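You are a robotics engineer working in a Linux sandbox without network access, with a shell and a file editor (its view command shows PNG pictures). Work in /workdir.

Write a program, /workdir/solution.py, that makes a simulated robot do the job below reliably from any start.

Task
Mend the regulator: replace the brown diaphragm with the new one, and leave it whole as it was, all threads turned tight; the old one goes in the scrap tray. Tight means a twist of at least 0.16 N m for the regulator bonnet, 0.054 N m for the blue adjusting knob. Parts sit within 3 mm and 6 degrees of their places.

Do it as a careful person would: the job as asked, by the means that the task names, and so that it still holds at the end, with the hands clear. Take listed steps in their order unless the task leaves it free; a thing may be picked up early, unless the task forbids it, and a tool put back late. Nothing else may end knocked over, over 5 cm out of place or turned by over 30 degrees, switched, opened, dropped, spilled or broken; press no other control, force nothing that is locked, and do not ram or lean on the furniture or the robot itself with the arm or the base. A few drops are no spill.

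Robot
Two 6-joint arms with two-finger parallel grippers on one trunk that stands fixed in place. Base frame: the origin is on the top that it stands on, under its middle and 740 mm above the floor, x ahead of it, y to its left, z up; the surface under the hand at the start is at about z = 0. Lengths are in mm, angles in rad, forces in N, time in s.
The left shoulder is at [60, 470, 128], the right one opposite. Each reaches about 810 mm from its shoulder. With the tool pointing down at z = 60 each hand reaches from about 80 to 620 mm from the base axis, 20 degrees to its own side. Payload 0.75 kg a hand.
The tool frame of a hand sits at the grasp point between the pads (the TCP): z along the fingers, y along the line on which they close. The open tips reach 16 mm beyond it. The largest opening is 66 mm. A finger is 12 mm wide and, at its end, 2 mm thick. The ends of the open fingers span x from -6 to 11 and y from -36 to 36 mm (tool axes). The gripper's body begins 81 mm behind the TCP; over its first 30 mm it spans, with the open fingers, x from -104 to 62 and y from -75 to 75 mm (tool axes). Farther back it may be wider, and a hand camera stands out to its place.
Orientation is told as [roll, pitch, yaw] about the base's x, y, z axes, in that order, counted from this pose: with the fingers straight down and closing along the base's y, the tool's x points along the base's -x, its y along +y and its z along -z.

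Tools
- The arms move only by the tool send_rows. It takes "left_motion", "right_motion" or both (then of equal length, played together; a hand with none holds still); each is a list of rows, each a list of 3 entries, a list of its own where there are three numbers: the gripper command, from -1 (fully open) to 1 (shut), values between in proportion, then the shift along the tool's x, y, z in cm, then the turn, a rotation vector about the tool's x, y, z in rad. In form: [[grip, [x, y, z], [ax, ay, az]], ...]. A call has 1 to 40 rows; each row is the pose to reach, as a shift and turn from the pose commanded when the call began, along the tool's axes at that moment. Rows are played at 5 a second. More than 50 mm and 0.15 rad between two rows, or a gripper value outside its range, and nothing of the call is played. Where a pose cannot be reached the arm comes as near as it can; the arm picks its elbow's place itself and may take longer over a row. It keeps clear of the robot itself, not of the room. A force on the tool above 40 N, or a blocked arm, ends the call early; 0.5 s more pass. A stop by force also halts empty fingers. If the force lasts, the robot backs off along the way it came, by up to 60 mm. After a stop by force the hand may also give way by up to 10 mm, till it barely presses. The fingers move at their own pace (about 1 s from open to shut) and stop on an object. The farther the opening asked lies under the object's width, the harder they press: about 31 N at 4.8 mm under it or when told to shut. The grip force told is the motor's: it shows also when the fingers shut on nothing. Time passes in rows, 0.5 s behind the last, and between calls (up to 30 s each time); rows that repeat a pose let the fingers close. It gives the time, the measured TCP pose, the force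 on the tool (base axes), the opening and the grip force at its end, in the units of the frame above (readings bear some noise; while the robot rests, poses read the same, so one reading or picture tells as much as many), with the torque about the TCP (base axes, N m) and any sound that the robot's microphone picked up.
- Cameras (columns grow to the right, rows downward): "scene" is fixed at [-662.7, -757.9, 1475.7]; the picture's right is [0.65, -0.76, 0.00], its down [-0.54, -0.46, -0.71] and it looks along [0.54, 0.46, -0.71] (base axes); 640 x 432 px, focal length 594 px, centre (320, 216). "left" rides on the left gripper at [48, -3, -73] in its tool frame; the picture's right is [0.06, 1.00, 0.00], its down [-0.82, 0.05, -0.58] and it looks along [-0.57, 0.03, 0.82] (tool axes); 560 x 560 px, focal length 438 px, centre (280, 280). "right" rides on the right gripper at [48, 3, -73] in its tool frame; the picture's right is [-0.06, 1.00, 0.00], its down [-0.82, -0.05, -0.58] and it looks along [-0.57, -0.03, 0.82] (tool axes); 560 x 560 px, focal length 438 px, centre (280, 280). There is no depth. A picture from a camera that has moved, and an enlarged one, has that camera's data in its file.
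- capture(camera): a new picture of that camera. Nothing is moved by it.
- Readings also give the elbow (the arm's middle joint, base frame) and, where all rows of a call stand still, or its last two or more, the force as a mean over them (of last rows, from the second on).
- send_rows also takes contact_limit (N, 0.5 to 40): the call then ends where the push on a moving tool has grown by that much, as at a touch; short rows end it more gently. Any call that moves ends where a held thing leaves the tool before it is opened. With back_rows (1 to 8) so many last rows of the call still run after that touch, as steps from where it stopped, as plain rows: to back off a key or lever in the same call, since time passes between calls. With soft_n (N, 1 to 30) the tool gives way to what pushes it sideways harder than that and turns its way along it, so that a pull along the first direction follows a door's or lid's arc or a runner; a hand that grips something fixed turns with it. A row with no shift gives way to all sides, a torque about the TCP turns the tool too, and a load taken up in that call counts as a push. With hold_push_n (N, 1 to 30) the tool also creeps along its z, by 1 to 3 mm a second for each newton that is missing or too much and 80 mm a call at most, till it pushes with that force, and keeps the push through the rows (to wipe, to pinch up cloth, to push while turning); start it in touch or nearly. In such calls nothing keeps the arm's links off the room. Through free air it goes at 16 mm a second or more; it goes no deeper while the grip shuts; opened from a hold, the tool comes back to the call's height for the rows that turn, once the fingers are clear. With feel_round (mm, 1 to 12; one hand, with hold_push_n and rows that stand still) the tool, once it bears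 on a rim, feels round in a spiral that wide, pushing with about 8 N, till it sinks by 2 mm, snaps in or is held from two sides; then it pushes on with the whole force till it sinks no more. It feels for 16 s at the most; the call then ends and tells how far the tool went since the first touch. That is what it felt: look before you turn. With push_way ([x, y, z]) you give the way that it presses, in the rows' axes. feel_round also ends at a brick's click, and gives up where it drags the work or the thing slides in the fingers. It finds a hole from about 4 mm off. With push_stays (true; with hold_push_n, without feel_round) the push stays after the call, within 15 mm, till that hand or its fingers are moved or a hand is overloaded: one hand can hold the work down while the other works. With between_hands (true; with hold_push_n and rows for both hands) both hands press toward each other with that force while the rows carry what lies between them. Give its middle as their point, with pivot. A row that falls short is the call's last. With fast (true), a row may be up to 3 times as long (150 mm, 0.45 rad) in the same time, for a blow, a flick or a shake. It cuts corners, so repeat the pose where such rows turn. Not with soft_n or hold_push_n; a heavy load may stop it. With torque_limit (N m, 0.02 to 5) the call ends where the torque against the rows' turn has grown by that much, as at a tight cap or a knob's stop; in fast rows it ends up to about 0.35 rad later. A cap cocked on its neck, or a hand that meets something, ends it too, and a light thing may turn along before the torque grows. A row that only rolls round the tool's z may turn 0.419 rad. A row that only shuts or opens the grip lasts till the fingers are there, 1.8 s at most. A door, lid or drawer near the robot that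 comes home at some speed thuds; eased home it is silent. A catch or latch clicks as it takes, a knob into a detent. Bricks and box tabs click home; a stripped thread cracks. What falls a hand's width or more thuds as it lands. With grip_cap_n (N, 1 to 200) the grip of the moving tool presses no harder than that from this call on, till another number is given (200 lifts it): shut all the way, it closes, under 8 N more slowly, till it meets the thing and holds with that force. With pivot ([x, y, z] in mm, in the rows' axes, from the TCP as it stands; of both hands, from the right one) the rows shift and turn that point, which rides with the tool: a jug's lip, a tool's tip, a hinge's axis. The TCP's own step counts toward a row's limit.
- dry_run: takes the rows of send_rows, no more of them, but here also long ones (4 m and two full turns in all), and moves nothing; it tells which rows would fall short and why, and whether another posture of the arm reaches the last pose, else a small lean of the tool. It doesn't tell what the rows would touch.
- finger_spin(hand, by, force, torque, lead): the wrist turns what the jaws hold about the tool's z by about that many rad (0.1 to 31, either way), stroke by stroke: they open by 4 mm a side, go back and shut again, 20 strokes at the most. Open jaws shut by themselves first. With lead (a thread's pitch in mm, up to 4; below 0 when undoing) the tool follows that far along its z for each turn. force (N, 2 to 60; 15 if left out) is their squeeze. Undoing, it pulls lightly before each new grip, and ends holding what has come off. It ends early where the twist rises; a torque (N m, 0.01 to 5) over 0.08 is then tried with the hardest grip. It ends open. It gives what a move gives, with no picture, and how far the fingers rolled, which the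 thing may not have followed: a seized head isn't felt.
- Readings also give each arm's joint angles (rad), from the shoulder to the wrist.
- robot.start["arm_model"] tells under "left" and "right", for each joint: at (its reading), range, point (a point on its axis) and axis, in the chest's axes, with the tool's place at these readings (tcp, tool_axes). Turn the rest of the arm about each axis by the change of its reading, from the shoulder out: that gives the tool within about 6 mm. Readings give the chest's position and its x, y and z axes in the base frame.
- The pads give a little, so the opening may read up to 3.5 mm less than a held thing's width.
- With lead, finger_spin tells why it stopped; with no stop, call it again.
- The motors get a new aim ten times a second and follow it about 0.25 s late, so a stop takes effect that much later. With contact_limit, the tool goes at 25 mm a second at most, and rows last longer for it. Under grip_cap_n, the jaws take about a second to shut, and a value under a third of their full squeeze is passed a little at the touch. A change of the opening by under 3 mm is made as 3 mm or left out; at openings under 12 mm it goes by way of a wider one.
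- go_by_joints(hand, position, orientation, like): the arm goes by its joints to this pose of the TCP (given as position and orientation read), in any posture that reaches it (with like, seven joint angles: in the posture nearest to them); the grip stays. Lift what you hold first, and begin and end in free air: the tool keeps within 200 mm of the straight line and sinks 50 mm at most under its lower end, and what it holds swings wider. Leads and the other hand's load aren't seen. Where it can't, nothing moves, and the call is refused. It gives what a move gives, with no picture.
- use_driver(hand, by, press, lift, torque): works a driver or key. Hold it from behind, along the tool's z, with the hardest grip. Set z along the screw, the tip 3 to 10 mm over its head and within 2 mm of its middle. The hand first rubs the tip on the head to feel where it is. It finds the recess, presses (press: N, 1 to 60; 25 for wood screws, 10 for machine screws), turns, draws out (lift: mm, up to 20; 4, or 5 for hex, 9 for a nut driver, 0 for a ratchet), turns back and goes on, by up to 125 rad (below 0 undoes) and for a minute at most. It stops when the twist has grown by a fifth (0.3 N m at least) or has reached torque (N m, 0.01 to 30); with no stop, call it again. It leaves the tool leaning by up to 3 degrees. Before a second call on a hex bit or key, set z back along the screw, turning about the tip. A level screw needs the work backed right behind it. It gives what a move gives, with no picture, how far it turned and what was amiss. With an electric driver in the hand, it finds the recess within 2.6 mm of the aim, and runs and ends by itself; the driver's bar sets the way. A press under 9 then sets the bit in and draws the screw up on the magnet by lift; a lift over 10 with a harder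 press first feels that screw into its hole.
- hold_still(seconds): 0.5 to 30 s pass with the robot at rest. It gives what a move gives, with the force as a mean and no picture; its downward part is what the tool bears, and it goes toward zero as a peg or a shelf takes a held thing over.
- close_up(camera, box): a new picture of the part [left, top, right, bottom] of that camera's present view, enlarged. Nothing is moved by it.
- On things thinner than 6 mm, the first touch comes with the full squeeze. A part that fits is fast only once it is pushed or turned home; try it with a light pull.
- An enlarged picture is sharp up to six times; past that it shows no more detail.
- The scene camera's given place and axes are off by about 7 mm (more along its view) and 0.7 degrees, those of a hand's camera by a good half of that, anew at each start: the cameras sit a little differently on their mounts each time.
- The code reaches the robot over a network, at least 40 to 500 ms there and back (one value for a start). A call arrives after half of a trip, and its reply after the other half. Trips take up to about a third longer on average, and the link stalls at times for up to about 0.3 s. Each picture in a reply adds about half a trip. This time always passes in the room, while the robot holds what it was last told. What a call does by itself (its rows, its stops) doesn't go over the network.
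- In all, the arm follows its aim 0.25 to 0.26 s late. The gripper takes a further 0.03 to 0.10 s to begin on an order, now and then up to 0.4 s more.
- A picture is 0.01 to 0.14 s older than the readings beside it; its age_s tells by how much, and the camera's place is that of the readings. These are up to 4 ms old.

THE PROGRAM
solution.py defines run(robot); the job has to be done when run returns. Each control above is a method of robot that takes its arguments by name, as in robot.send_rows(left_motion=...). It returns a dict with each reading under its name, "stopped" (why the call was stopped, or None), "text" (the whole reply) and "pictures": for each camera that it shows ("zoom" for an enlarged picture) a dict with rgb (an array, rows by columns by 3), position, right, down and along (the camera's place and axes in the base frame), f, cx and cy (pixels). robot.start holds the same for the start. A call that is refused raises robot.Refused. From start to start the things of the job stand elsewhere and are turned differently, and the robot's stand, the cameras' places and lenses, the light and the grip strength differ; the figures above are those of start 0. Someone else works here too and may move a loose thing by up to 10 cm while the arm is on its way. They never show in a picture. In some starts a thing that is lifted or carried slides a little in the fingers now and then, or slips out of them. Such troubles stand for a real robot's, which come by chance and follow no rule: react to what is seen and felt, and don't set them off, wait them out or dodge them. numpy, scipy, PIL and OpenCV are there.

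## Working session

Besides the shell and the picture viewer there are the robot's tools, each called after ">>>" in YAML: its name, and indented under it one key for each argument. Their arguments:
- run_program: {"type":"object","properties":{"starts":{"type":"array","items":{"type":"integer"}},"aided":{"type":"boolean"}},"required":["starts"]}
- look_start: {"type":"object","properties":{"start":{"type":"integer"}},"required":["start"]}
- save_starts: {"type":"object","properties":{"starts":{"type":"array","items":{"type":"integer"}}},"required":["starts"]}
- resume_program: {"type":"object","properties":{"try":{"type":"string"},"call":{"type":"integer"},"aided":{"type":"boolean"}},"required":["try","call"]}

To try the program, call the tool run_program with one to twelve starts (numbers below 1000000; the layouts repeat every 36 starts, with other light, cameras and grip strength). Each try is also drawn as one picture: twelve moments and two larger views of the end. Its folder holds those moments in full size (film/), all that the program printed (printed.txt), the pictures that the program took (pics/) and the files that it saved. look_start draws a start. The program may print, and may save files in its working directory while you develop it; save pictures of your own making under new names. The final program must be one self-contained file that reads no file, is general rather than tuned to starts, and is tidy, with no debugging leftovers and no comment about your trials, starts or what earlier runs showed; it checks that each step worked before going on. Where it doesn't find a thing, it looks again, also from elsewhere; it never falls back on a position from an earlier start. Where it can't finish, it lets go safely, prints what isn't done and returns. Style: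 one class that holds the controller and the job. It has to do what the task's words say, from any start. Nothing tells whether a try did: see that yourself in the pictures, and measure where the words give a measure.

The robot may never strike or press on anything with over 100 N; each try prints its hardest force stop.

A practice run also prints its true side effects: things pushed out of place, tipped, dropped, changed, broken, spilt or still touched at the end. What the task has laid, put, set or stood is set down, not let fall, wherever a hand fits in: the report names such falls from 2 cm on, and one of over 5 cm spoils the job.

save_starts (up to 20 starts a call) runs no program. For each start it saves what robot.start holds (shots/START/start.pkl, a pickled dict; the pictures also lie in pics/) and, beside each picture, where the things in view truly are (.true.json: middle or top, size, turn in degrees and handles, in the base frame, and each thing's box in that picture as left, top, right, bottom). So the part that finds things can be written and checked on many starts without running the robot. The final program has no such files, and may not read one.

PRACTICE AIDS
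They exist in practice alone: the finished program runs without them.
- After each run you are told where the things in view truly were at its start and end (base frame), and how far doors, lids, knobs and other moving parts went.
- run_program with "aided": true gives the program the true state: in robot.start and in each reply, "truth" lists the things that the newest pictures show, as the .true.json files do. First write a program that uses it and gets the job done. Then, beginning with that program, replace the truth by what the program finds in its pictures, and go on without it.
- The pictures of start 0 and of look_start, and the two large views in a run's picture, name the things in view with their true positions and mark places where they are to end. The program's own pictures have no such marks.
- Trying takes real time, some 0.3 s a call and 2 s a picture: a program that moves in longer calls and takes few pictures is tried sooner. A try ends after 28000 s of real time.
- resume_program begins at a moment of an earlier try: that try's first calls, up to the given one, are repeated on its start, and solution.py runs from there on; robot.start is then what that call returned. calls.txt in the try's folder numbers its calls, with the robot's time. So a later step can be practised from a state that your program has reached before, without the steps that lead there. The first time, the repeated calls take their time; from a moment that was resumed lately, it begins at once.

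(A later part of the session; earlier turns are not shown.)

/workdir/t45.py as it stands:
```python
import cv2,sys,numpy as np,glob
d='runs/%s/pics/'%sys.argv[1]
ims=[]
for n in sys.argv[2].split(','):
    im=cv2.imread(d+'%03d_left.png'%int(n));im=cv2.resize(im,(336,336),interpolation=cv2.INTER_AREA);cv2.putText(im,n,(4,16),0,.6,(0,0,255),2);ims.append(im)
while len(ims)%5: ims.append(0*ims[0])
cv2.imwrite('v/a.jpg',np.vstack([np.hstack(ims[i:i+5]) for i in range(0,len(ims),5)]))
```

```bash
cd /workdir; sed -n 985,1470p solution.py
```

```text
            best = least_squares(misses, best, x_scale=scale, loss=loss, f_scale=2, max_nfev=20).x
        self.offsets, self.mount, self.regulator = unpack(best)

    def site(self, view):
        """The regulator's pose as this close view shows it, free of the arm's own small errors."""
        fit = self.fit(view, regulator_outline, self.regulator, [1.5, 1.5, 1, 0.002, 0.002, 0.006],
                       [3, 1.5, 0.8, 0.6])
        return fit.pose if fit.hits > 20 and fit.share > 0.6 else self.regulator

    def mounted(self, place):
        return apart(place, self.regulator) < 20 and place[2, 3] > 40

    def perched(self, place):
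        """Whether a place is somewhere up on the regulator."""
        return apart(place, self.regulator) < 90 and place[2, 3] > 30

    def seated(self, part, place):
        """Whether a pose, taken from the last view, is the part's own in the regulator."""
        place = inv(self.site(self.view)) @ place
        level = -2.5 < place[2, 3] - part.seat < part.proud and tilt(place) < 0.06
        return level and norm(place[:2, 3]) < 2

    def binned(self, place):
        tray = self.places.get(TRAY.name)
        return tray is not None and apart(place, tray) < 40 and place[2, 3] < 20

    # ------------------------------------------------------------ finding parts

    def detect(self, view, part, near, reach):
        """A part's pose in a view, within reach of a place, or None."""
        if part is TRAY:
            return self.detect_tray(view, near[:3, 3], reach)
        if self.mounted(near):
            seat = raised(self.site(view), part.seat)
            fit = self.fit(view, part.core, seat, [1, 1, 1, 0.05, 0.05, 0.001], CLOSING_IN[1:])
            if fit.share > 0.55 and fit.hits > 35:
                level = upright([*fit.pose[:2, 3], seat[2, 3]])
                return level if self.seated(part, fit.pose) else fit.pose
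        best, best_score = None, 0.0
        for guess in self.guesses(view, part, near, reach):
            inside = self.mounted(guess) and tilt(guess) < FALLEN
            shape = part.core if inside else self.unhidden(part.outline, guess)
            fit = self.fit(view, shape, guess, [4, 4, 2.5, 0.08, 0.08, 0.001], CLOSING_IN,
                           pose(part.height / 2 * UP))
            score = fit.share - oddity(part, fit.pose)
            likely = guess is near or self.bare(guess)
            matched = fit.share > (0.45 if likely else 0.55) and fit.hits > 35
            if matched and score > best_score and not self.mistaken(view, part, fit.pose):
                best, best_score = fit.pose, score
                if fit.share - 3 * oddity(part, best) > 0.7:
                    break
        return best

    def guesses(self, view, part, near, reach):
        """Poses that a part may have: as last known, else on the table or the regulator nearby."""
        if reach < 100:
            yield near
        floors, rests = [(near[:3, 3] * [1, 1, 0], reach)], [np.eye(4)]
        if self.mounted(near):
            floors.insert(0, (apply(self.regulator, part.seat * UP), 40))
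        if self.grasped is not None:
            outward = bearing(near[:3, 3] - self.shoulder)
            rests += [leaning(foot_height(part, lean) * UP, 0, lean, outward + way)
                      for lean, ways in part.rests for way in ways]
            if apart(near, self.regulator) < reach + 50:
                floors += [(apply(self.regulator, [20, y, PIPES]), 45) for y in (-40, 40)]
        for floor, span in floors:
            found = []
            for rest in rests:
                outline = partial(turned, part.outline, rest[:3, :3])
                for score, place in self.candidates(view, outline, floor + rest[:3, 3], span):
                    guess = pose(place, rest[:3, :3])
                    if self.bare(guess) or tilt(guess) < FALLEN or span < 200:
                        found.append((score + 0.2 * self.bare(guess), guess))
            yield from (guess for _, guess in sorted(found, key=lambda hit: -hit[0])[:16])

    def unhidden(self, outline, place):
        """The outline of a thing at a place, less what the regulator hides of it."""
        body = np.c_[apply(inv(place) @ self.regulator, BODY[:, :3]), BODY[:, 3]]
        return outline if self.perched(place) else lambda eye: clear_of(outline(eye), eye, body)

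    def mistaken(self, view, part, place):
        """Whether a loose thing's colour, or what is known to be there, shows it to be another."""
        if self.mounted(place) and tilt(place) < FALLEN:
            return place[2, 3] < part.seat - 15
        if norm(place[:3, 3] - self.shoulder) > REACH + 150 or self.on_leaflet(view, place):
            return True
        room = beside(apply(place, part.height / 2 * UP), self.obstacles((part, TRAY))).min()
        if room < -5 and not self.perched(place):
            return True
        side = 'colour' if apply(inv(place), view.camera[:3, 3])[2] > 0 else 'under'
        radius, height, plane, low, high = getattr(part, side, part.colour)
        ring = self.project(view, apply(place, arc(radius, height * UP, 0, np.pi, 24, None)[0]))
        colour = np.median(map_coordinates(view.planes[plane], ring.T[::-1], order=1))
        return not low < colour < high

    def on_leaflet(self, view, place):
        """Whether the sight line to a place ends on or behind the leaflet, with its drawings."""
        if self.leaflet is None:
            return False
        x, y, z = apply(inv(self.leaflet), np.linspace(view.camera[:3, 3], place[:3, 3], 40)).T
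        return ((x > 10) & (abs(y) < 200) & (z < np.minimum(1.9 * x, 270))).any()

    def detect_tray(self, view, centre, reach):
        """The middle of a tray-sized patch of yellow near a centre, or None."""
        corner = np.array([centre[0] - reach - 60, centre[1] - reach - 60, TRAY.height / 2])
        flat = self.flatten(view, self.yellow(view), corner, 2.0, (int(reach + 60),) * 2)
        disc = np.float32(np.hypot(*np.mgrid[-30:31, -30:31]) < 30)
        score = cv2.filter2D(flat, -1, disc / disc.sum(), borderType=cv2.BORDER_CONSTANT)
        if score.max() < 0.35:
            return None
        row, column = np.unravel_index(score.argmax(), score.shape)
        return pose([corner[0] + 2 * column, corner[1] + 2 * row, 0])

    def yellow(self, view):
        """A view's pixels: 1 if yellow, -1 if not, 0 behind the fingers or the held part."""
        marks = np.float32(np.where(view.planes['yellow'] > 0.15, 1, -1) * view.free)
        if self.held:
            rims = [arc(self.held.radius + 2, z * UP, 0, np.pi, 16, None)[0]
                    for z in (0, min(self.held.height, 40))]
            pixels = self.project(view, apply(view.tool @ self.in_hand, np.concatenate(rims)))
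            cv2.fillConvexPoly(marks, cv2.convexHull(np.int32(pixels)), 0)
        return marks

    def search(self, part, shots=()):
        """Survey the table for a part; a second view from aside tells it from a picture of it."""
        last = self.places.pop(part.name, None)
        for view in itertools.chain(map(self.develop, shots), self.survey(last)):
            found = self.detect(view, part, pose(self.underfoot(view)), 220)
            if found is None:
                continue
            for yaw in bearing(found[:3, 3] - self.shoulder) + np.array([0.6, -0.6, 1.8, -1.8]):
                tool = self.vantage(found[:3, 3], 400, yaw)
                if tool is not None and apart(tool, view.tool) > 50 and self.move(tool):
                    again = self.detect(self.look(), part, found, 40)
                    if again is not None and apart(again, found) < (35 if part is TRAY else 8):
                        self.places[part.name] = again
                        return
        raise RuntimeError(f'the {part.name} was not found')

    def relocate(self, part):
        """Look for a part that is not where it was: first round that place, then everywhere."""
        last = self.places[part.name]
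        spot = last[:3, 3] * [1, 1, 0]
        sights = [(230, 0.0), (400, 0.0), (300, 1.4), (300, -1.4)]
        for distance, roll in sights if part.radius < 25 else sights[1:2]:
            self.ascend(0.65 * distance)
            tool = self.vantage(spot, distance, bearing(spot - self.shoulder) + roll)
            if tool is None or (distance < 400 and self.crowding(tool, 66, self.obstacles()) > 20):
                continue
            found = self.detect(self.look(), part, last, 130) if self.travel(tool) else None
            if found is not None:
                self.places[part.name] = found
                return
        self.search(part)

    def bare_spots(self, part, avoid):
        """The best bare places within easy reach and away from points to avoid, each with a cost.

        Places to which the way leads over the gauges or the inlet come last.
        """
        cells = self.cells()[::5, ::5].reshape(-1, 3)
        bare = distance_transform_edt(self.table > 0)[::5, ::5].ravel() * MAP_CELL
        things = self.obstacles()
        room = beside(cells, things)
        route = np.linspace(self.regulator[:3, 3], cells, 6)
        passage = beside(route, things[things[:, 3] > 160]).min((0, 2), initial=np.inf)
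        wanted = np.where(things[:, 3] > 80, 105, 50 + part.height / 2)
        reach = (cells - self.shoulder)[:, :2]
        left, right = (reach @ [np.sin(end), np.cos(end)] * np.sign(end) for end in WAIST_RANGE)
        crossing = unit(apply(inv(self.regulator), cells)) @ FITTINGS
        lacks = [(10, part.radius + 25 - bare), (1.5, 85 - bare), (4, (wanted - room).max(1)),
                 (20, part.radius + 20 - room.min(1)), (20, 12 - left), (20, 30 - right),
                 (10, abs(norm(reach, axis=1) - 375) - 180), (10, 110 - passage),
                 (180, np.minimum(crossing, 0.2) + 0.1),
                 *((10, 160 - norm((cells - point)[:, :2], axis=1)) for point in avoid)]
        cost = sum(weight * np.maximum(0, lack) for weight, lack in lacks)
        cost += 0.25 * norm(cells - self.regulator[:3, 3], axis=1)
        for _ in range(12):
            best = cost.argmin()
            yield cost[best] / 5, pose(cells[best])
            cost[norm(cells - cells[best], axis=1) < 35] = np.inf

    # ------------------------------------------------------------ handling parts

    def approaches(self, point, leans):
        """Yaws and leans with which the hand can come to a free place, each with a cost."""
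        return [(bearing(point - self.shoulder) + roll, lean, 2 * abs(roll))
                for roll in np.arange(-2.7, 2.8, 0.3) for lean in leans]

    def rate(self, part, place, tool, skew):
        """A cost for a tool pose: by the skew it leaves, the room, the view and past failures."""
        things = self.obstacles((part, TRAY) if self.binned(place) else (part,))
        cost = self.crowding(tool, part.opening, things)
        cost += 60 * skew * (1 + min(skew, 1)) + 15 * (skew > UPRIGHT)
        cost += 25 * sum(norm(difference(tool, tried) / [30, 30, 30, 0.3, 0.3, 0.7]) < 1
                         for tried in self.blocked)
        eye = apply(inv(place) @ tool, self.mount[:3, 3])
        cost += 20 * (tilt(place) > FALLEN and abs(unit(eye)[2]) < 0.45)
        seen = self.unhidden(part.outline, place)(eye)
        return cost + 20 * (1 - len(seen[0]) / len(part.outline(eye)[0]))

    def grasps(self, part, place):
        """Tool poses to take a part at a place, each with a cost.

        A fallen part is taken across its axis, by a hand that leans its way if it is to be righted.
        """
        point, axis = apply(place, part.pinch * UP), place[:3, 2]
        fallen = tilt(place) > FALLEN
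        leans = np.r_[LEANS, -LEANS[1:]]
        options = self.approaches(point, leans)
        if fallen:
            options += [(bearing(side * axis), lean, 0.0) for side in (1, -1) for lean in leans]
        elif self.mounted(place):
            options = [(bearing(self.regulator[:3, 0]) + roll, 0.0, abs(roll))
                       for roll in (0, -0.8, 0.8)]
        for yaw, lean, cost in options:
            rise = 2 if fallen else 8 * abs(np.sin(lean))
            tool = leaning(point + rise * UP, yaw, lean, yaw) @ HANGING @ pose(-PADS)
            _, across, along = np.clip(-axis @ tool[:3, :3], -1, 1)
            skew = abs(lean)
            if fallen and part.name != OLD.name:
                skew = np.arccos(abs(along) if part is SPRING else along)
            cost += 300 * abs(across) if fallen else 60 * (lean < 0)
            yield cost + self.rate(part, place, tool, skew), tool

    def placings(self, part, spot, leans):
        """Tool poses to put the held part on a spot, each with a cost; the first lean is best.

        A part that will still lie there is laid so that the hand can lean the other way over it.
        """
        point = spot[:3, 3]
        for yaw, lean, cost in self.approaches(point, leans):
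            tool = leaning(point + foot_height(part, lean) * UP, yaw, lean, yaw) @ inv(self.in_hand)
            if abs(lean) > FALLEN and not self.binned(spot):
                again = leaning(point + 25 * UP, yaw, np.copysign(0.65, lean), yaw) @ HANGING
                cost += 0.5 * self.crowding(again, part.opening, self.obstacles())
                cost += 100 * (self.posture(again, MARGIN + SPARE) is None)
                cost += 15 * abs(np.cos(yaw - bearing(point - self.shoulder)))
            yield cost + self.rate(part, spot, tool, abs(lean - leans[0])), tool

    def choose(self, part, options):
        """The cheapest of these tool poses that the arm reaches, and can come to and leave."""
        options = sorted(options, key=lambda option: option[0])
        for spare, (_, tool) in itertools.product((SPARE, 0.3 * SPARE), options):
            ends = [tool, tool @ pose(-(part.height - part.pinch + 30) * UP)]
            if self.held:
                ends.append(raised(tool, TRAY.height + 15))
            if any(self.posture(end, MARGIN + spare) is None for end in ends):
                continue
            if self.admits(np.linspace(self.joints, self.posture(tool) - self.offsets, 7)[1:]):
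                return tool
        raise RuntimeError(f'the place for the {part.name} is out of reach')

    def bars(self, part, grasp):
        """Whether the parked bonnet stands in the way of a grasp on another part."""
        place = self.places[BONNET.name]
        if part is BONNET or self.mounted(place):
            return False
        bonnet = np.array([(*place[:2, 3], BONNET.radius, BONNET.height)])
        return self.room(grasp, part.opening, bonnet) < 3

    def pick(self, part):
        """Take hold of a part, looking at it anew on the way down; False if that fails."""
        self.open(part.opening)
        place = self.places[part.name]
        grasp = self.choose(part, self.grasps(part, place))
        if self.bars(part, grasp):
            self.bring(BONNET, partial(self.park, avoid=apply(grasp, [PADS, 0.7 * WRIST])))
            return False
        above = part.height - part.pinch + 24
        if not self.travel(grasp @ pose(-above * UP)):
            self.blocked.append(grasp)
            return False
        for back in (above, 0, 0):
            found = self.detect(self.look(), part, place, 40)
            if found is None or (back == 0 and apart(found, place) > 8):
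                self.blocked.append(grasp)
                self.move(self.tool @ pose(-(above - back) * UP), 12)
                self.relocate(part)
                return False
            shift = apply(found, part.pinch * UP) - apply(place, part.pinch * UP)
            swung = norm(found[:3, 2] - place[:3, 2]) > 0.25
            place = self.places[part.name] = found
            grasp = pose(shift) @ grasp
            if swung:
                self.blocked.append(grasp)
            if swung or norm(shift) > 15:
                return False
            if back:
                self.settle(grasp @ pose(-back * UP), 2.0, 3.0)
                self.move(raised(grasp, 2), 8)
            elif self.settle(grasp, 1.1, 1.4, tries=0):
                break
            if not self.settle(grasp, 0.9, 1.2) and not self.settle(grasp, 2.0, 2.0, tries=0):
                break
        failures = sum(apart(grasp, tried) < 10 for tried in self.blocked)
        if self.settle(grasp, min(2.0 + failures, 4.5), min(2.0 + failures, 3.0), tries=0):
            self.shut(part.squeeze)
            if self.take(part, place):
                return self.lift(place[2, 3] + (18 if self.mounted(place) else 12))
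        self.blocked.append(grasp)
        self.move(grasp @ pose(-above * UP), 8)
        return False

    def take(self, part, place):
        """Begin to carry the part that the jaws have shut on; False if they have missed it."""
        if not self.gripping(part.width):
            self.open(part.opening)
            return False
        view = self.look()
        place = inv(view.tool) @ place
        if part is SPRING and place[2, 2] > 0:
            place = place @ pose(part.height * UP, DOWN)
        axis = DOWN @ place[:3, 2]
        guess = pose(place[:3, 3] * [1, 0, 1], DOWN @ turn([0, np.arctan2(axis[0], axis[2]), 0]))
        fit = self.fit(view, part.outline, view.tool @ guess, [1.5, 0.7, 0.7, 0.015, 0.02, 0.001],
                       CLOSING_IN, pose(part.pinch * UP))
        self.held = part
        self.in_hand = self.grasped = inv(view.tool) @ fit.pose if fit.share > 0.5 else guess
        return True

    def inspect(self):
        """See whether the held part has slid or swung in the fingers; False if it is lost."""
        part = self.held
        self.places[part.name] = self.tool @ self.in_hand
        if not self.gripping(part.width):
            self.open(part.opening)
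            return False
        view = self.look()
        guesses = [(-0.02, self.grasped, CLOSING_IN[2:])]
        for lean, slide in itertools.product(0.17 * np.arange(-4, 5),
                                             range(-8, part.height - part.pinch, 4)):
            guess = pose(PADS, turn([0, lean, 0])) @ pose(slide * UP - PADS) @ self.grasped
            guesses.append((0.2 * abs(lean) + 0.003 * abs(slide), guess, CLOSING_IN))
        best, best_score = None, 0.42
        for doubt, guess, reaches in sorted(guesses, key=lambda option: option[0]):
            if best_score > 0.85 - 2 * doubt and best is not None:
                break
            fit = self.fit(view, part.outline, view.tool @ guess, [0.5, 0.7, 3, 0.015, 0.12, 0.001],
                           reaches, pose(apply(inv(guess), PADS)))
            if fit.share - doubt > best_score and fit.hits > 25:
                best, best_score = fit.pose, fit.share - doubt
        if best is None:
            self.feel_down()
            return False
        self.in_hand, self.places[part.name] = inv(view.tool) @ best, best
        return True

    def feel_down(self):
        """Lower the held part by feel till it stands on something, and let go."""
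        down = inv(self.aim)[:3, :3] @ -UP * (self.tool @ self.in_hand)[2, 3]
        self.play(np.outer(np.linspace(0, 1, 31)[1:], [*down, 0, 0, 0]), contact_limit=15)
        self.release(self.held)

    def lift(self, height):
        """Raise the held part till its foot is at this height; it is let go if it sticks."""
        rise = max(0.0, height - (self.tool @ self.in_hand)[2, 3])
        goal = raised(self.tool, rise)
        if self.posture(goal) is None:
            goal = self.tool @ pose(-rise * UP)
        self.move(goal, 8)
        if self.held and self.gripping(self.held.width) and self.tool[2, 3] < goal[2, 3] - 8:
            self.release(self.held)
        return self.held is not None

    def release(self, part):
        """Let go and draw the hand straight back; the part's pose as then seen, or None."""
        place = self.tool @ self.in_hand
        self.relax()
        self.open(part.opening)
        self.move(self.tool @ pose(-(part.height - part.pinch + 26) * UP), 8)
        found = self.detect(self.look(), part, place, 40)
        self.places[part.name] = place if found is None else found
        return found

    def carry(self, place, height):
        """Carry the held part to a height above a place; False if it does not get there."""
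        tool = place @ inv(self.in_hand)
        if self.travel(raised(tool, height + self.held.sink)):
            return self.inspect()
        self.blocked.append(tool)
        return False

    def set_down(self, part, place):
        """Lower the held part onto a place and let go; its pose as then seen, or None."""
        if not self.move(raised(place, 4) @ inv(self.in_hand), 8) or not self.inspect():
            return None
        self.creep(place[2, 3] - 0.5, self.in_hand[:3, 3])
        return self.release(part)

    def over_tray(self, spot):
        """Whether all that the last view shows round a spot is the tray's yellow."""
        corner = spot[:3, 3] - [34, 34, 0]
        flat = self.flatten(self.view, self.yellow(self.view), corner, 2.0, (35, 35))
        return (flat > 0.5).sum() > max(40, 12 * (flat < -0.5).sum())

    def park(self, part, avoid=()):
        """Set the held part on a bare spot, as upright as can be; True if it then stands."""
        leans = [0.0, *(self.hang - np.sign(self.hang) * LEANS[LEANS < abs(self.hang)][::-2])]
        options = [(cost + more, tool) for cost, spot in self.bare_spots(part, avoid)
                   for more, tool in self.placings(part, spot, leans)]
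        place = self.choose(part, options) @ self.in_hand
        found = self.set_down(part, place) if self.carry(place, 22) else None
        if self.held:
            self.table[norm(self.cells() - place[:3, 3], axis=2) < 10] = 0
        return found is not None and tilt(found) < 0.15

    def discard(self, part):
        """Lay the held part in the scrap tray."""
        spot = raised(self.places[TRAY.name], TRAY.floor)
        place = self.choose(part, self.placings(part, spot, self.hang + LEANS)) @ self.in_hand
        if not self.carry(place, TRAY.height + 10):
            return False
        if not self.over_tray(spot):
            self.relocate(TRAY)
            return False
        found = self.set_down(part, place)
        return found is not None and apart(found, spot) < 25

    def align(self, gate, across):
        """Bring the held part just over a gate, by sight of both; True if it was there.

        It will pass the gate on a swing of the shoulder, so the goal lies on that swing.
        """
        site, foot = self.site(self.view), self.in_hand[:3, 3]
        joints = self.posture(raised(site, gate) @ inv(self.in_hand))
        if joints is None:
            raise RuntimeError('the regulator is out of reach')
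        goal = self.chain(joints + self.swing(3, joints, foot))[0]
        if self.settle(goal, 1.3 * across, 1.6, foot, tries=0):
            return True
        if self.tool[2, 3] > goal[2, 3] + 7:
            self.move(raised(goal, 3), 6)
        self.settle(goal, across, max(1.3, 2 * across), foot)
        return False

    def install(self, part):
        """Lower the held part into its place in the regulator and see that it is seated."""
        clear = part.gates[0] + 12
        if self.skew < UPRIGHT and part is not BY_RIM.get(part.name):
            if not self.carry(self.regulator, clear):
                return False
            for _ in range(7 + 3 * len(part.gates)):
                if self.skew > UPRIGHT:
                    break
                site = self.site(self.view)
                place = inv(site) @ self.places[part.name]
                if place[2, 3] < part.drop + 1.5 and tilt(place) < 0.1:
                    found = self.release(part)
                    return found is not None and self.seated(part, found)
                gate = next((gate for gate in part.gates if gate < place[2, 3] + 2), part.gates[-1])
                if self.align(gate, part.play):
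                    depth = part.drop if gate == part.gates[-1] else gate - 4
                    self.creep(site[2, 3] + depth, self.in_hand[:3, 3])
                if not self.inspect():
                    return False
            self.lift(clear)
        if self.inspect():
            self.park(part)
        return False

    def bring(self, part, deliver):
        """Pick a part up and deliver it, starting over whenever a check fails."""
        for _ in range(24):
            place = self.places[part.name]
            if part is OLD and not self.held and self.binned(place) and tilt(place) > FALLEN:
                return  # it has tumbled into the tray, where the open jaws have no room
            if self.bumps > 2:
                raise RuntimeError('the hand keeps running into something')
            if (self.held or self.fetch(part)) and self.inspect() and deliver(self.held):
                return
        raise RuntimeError(f'the {part.name} could not be put in its place')

    def fetch(self, part):
        """Take a part in the way that suits how it lies; False if that fails."""
        place = self.places[part.name]
        if part is BONNET and self.mounted(place):
            return self.unscrew_bonnet()
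        return self.pick(BY_RIM.get(part.name, part) if tilt(place) > FALLEN else part)

    # ------------------------------------------------------------ threads

    def grip_thread(self, thread, wrist):
        """Shut the jaws on the knob or the bonnet, on its axis and with the wrist at this angle."""
        self.open(BONNET.opening)
```

```bash
cd /workdir; python t45.py 069_start1079 289,393,400,405,414,422,432,442,447,456,463,467,471,476,480,487,495,500; sed -n 1470,1640p solution.py
```

```text
        self.open(BONNET.opening)
        self.roll(self.joints[5] - wrist)
        yaw = bearing(-self.tool[:3, 0])
        goal = upright(apply(self.regulator, thread.pinch * UP), yaw) @ HANGING @ pose(-PADS)
        if abs(goal[2, 3] - self.tool[2, 3]) > 8:
            self.move(goal, 10)
        self.settle(goal, 0.8, 1.5)
        self.shut(200)
        if not self.gripping(BONNET.width + 1):
            raise RuntimeError(f'the {thread.name} could not be gripped')

    def knob_height(self):
        """Rise off the knob and measure the height of its top."""
        self.open(BONNET.opening)
        self.ascend(180)
        for height, yaw in ((180, 0.0), (195, 0.7), (195, -0.7), (220, 0.0)):
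            self.move(raised(self.regulator, height) @ upright([0, 0, 0], yaw) @ HANGING)
            view = self.look()
            site = self.site(view)
            fit = self.fit(view, knob_outline, raised(site, 53), [0.3, 0.3, 5, 0.002, 0.002, 0.001],
                           [5, 3, 1.5, 0.8])
            if fit.share > 0.5:
                return (inv(site) @ fit.pose)[2, 3] + BONNET.height
        raise RuntimeError('the knob is not to be seen on the regulator')

    def unscrew(self, thread, angle):
        strokes = int(np.ceil(angle / 4.4))
        for _ in range(strokes):
            self.grip_thread(thread, 1.7 - angle / strokes)
            self.roll(-angle / strokes, 0.25, -angle / strokes * PITCH / (2 * np.pi))

    def unscrew_bonnet(self):
        """Turn the bonnet off its thread and lift it over the spring."""
        angle = 2 * np.pi * (BONNET.seat - self.places[BONNET.name][2, 3]) / PITCH + 4.4
        for _ in range(5):
            self.unscrew(BONNET_THREAD, max(angle, 2.0))
            before = self.tool
            for pull in (7, 13):
                self.move(raised(before, pull) @ upright([0, 0, 0], -0.15), 2)
                rise = self.tool[2, 3] - before[2, 3]
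                if rise < 1.5:
                    break
            if rise > 6:
                self.places[BONNET.name] = raised(self.regulator, BONNET.seat + rise)
                taken = self.take(BONNET, self.places[BONNET.name])
                return taken and self.lift(BUTTON.seat + BUTTON.height + 8)
            self.move(before, 2)
            angle = 4.0
        raise RuntimeError('the bonnet did not come off')

    def tighten(self, thread):
        """Turn in strokes till the twist rises, then in small steps; True once it is enough."""
        for _ in range(int(thread.turns * 2 * np.pi / 3.8) + 5):
            self.grip_thread(thread, 2.2)
            if self.roll(3.8, 0.1, 3.8 * PITCH / (2 * np.pi), torque_limit=thread.brake):
                continue
            for _ in range(12):
                before = self.twist()
                self.roll(0.035)
                tight = (before + self.twist()) / 2 >= thread.least
                if tight and self.twist() >= thread.twist:
                    break
            if tight:
                self.relax()
                return True
        return False

    def twist(self):
        return self.reply['left_ft_torque'][2]

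    # ------------------------------------------------------------ the job

    def prepare(self):
        """Find everything, and stand a new diaphragm closer that takes a leaning hand."""
        self.anchor()
        self.clear_right_hand()
        self.find_regulator()
        self.calibrate()
        shots = []
        for view in self.survey():
            self.chart(view)
            shots.append(view.shot)
        self.find_leaflet()
        self.search(TRAY, shots)
        self.search(NEW, shots)
        grasp = self.choose(NEW, self.grasps(NEW, self.places[NEW.name]))
        for part in (OLD, SPRING, BUTTON, BONNET):
            self.places[part.name] = raised(self.regulator, CLOSED if part is BONNET else part.seat)
        roomy = self.crowding(grasp, NEW.opening, self.obstacles([NEW])) < 20
        if tilt(HANGING @ grasp) > UPRIGHT and roomy:
            self.bring(NEW, self.park)

    def back_off_knob(self):
        self.travel(raised(self.regulator, 185) @ HANGING)
        self.closed_height = self.knob_height()
        missing = KNOB_THREAD.turns
        for _ in range(3):
            self.unscrew(KNOB_THREAD, 2 * np.pi * missing)
            self.open_height = self.knob_height()
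            missing = KNOB_THREAD.turns - (self.open_height - self.closed_height) / PITCH
            if missing < 0.8:
                return
        raise RuntimeError('the knob did not turn')

    def scrap(self):
        """Put the brown diaphragm in the tray; if it gets lost on the way, the repair goes on."""
        try:
            self.bring(OLD, self.discard)
        except RuntimeError as trouble:
            place = self.places.get(OLD.name)
            if self.held or self.bumps > 2 or (place is not None and self.mounted(place)):
                raise
            self.omitted.append(f'see that the brown diaphragm is in the tray ({trouble})')

    def close_bonnet(self):
        """Screw the bonnet on; where it comes tight too high, it is taken off and set on anew."""
        for _ in range(3):
            self.bring(BONNET, self.install)
            tight = self.tighten(BONNET_THREAD)
            rise = self.knob_height() - self.open_height
            if tight and rise < 1.2:
                return
            self.places[BONNET.name] = raised(self.regulator, CLOSED + max(0.0, rise))
        raise RuntimeError('the bonnet did not come tight')

    def close_knob(self):
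        for _ in range(2):
            if self.tighten(KNOB_THREAD) and abs(self.knob_height() - self.closed_height) < 1.2:
                return
        raise RuntimeError('the knob did not come tight at its former height')

    def withdraw(self):
        """Put down whatever is still held and take the hand clear."""
        for _ in range(3):
            with suppress(RuntimeError):
                if self.held and self.inspect():
                    self.park(self.held)
        if self.held:
            self.feel_down()
        self.open(66)
        self.ascend(SAFE_HEIGHT - 40)

    def run(self):
        steps = [('find the regulator, the new diaphragm and the tray', self.prepare),
                 ('back off the knob', self.back_off_knob),
                 ('take off the bonnet', partial(self.bring, BONNET, self.park)),
                 ('take off the spring button', partial(self.bring, BUTTON, self.park)),
                 ('take out the spring', partial(self.bring, SPRING, self.park)),
                 ('scrap the brown diaphragm', self.scrap),
                 ('fit the new diaphragm', partial(self.bring, NEW, self.install)),
                 ('put back the spring', partial(self.bring, SPRING, self.install)),
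                 ('put back the spring button', partial(self.bring, BUTTON, self.install)),
                 ('put back and tighten the bonnet', self.close_bonnet),
                 ('tighten the knob', self.close_knob)]
        try:
            while steps:
                steps[0][1]()
                steps.pop(0)
        except (RuntimeError, self.robot.Refused) as trouble:
            print(f'Stopped: {trouble}.')
        undone = self.omitted + [name for name, _ in steps]
        print('Not done: ' + '; '.join(undone) + '.' if undone else 'The regulator is mended.')
        with suppress(self.robot.Refused):
            self.withdraw()


def run(robot):
    RegulatorRepair(robot).run()
```

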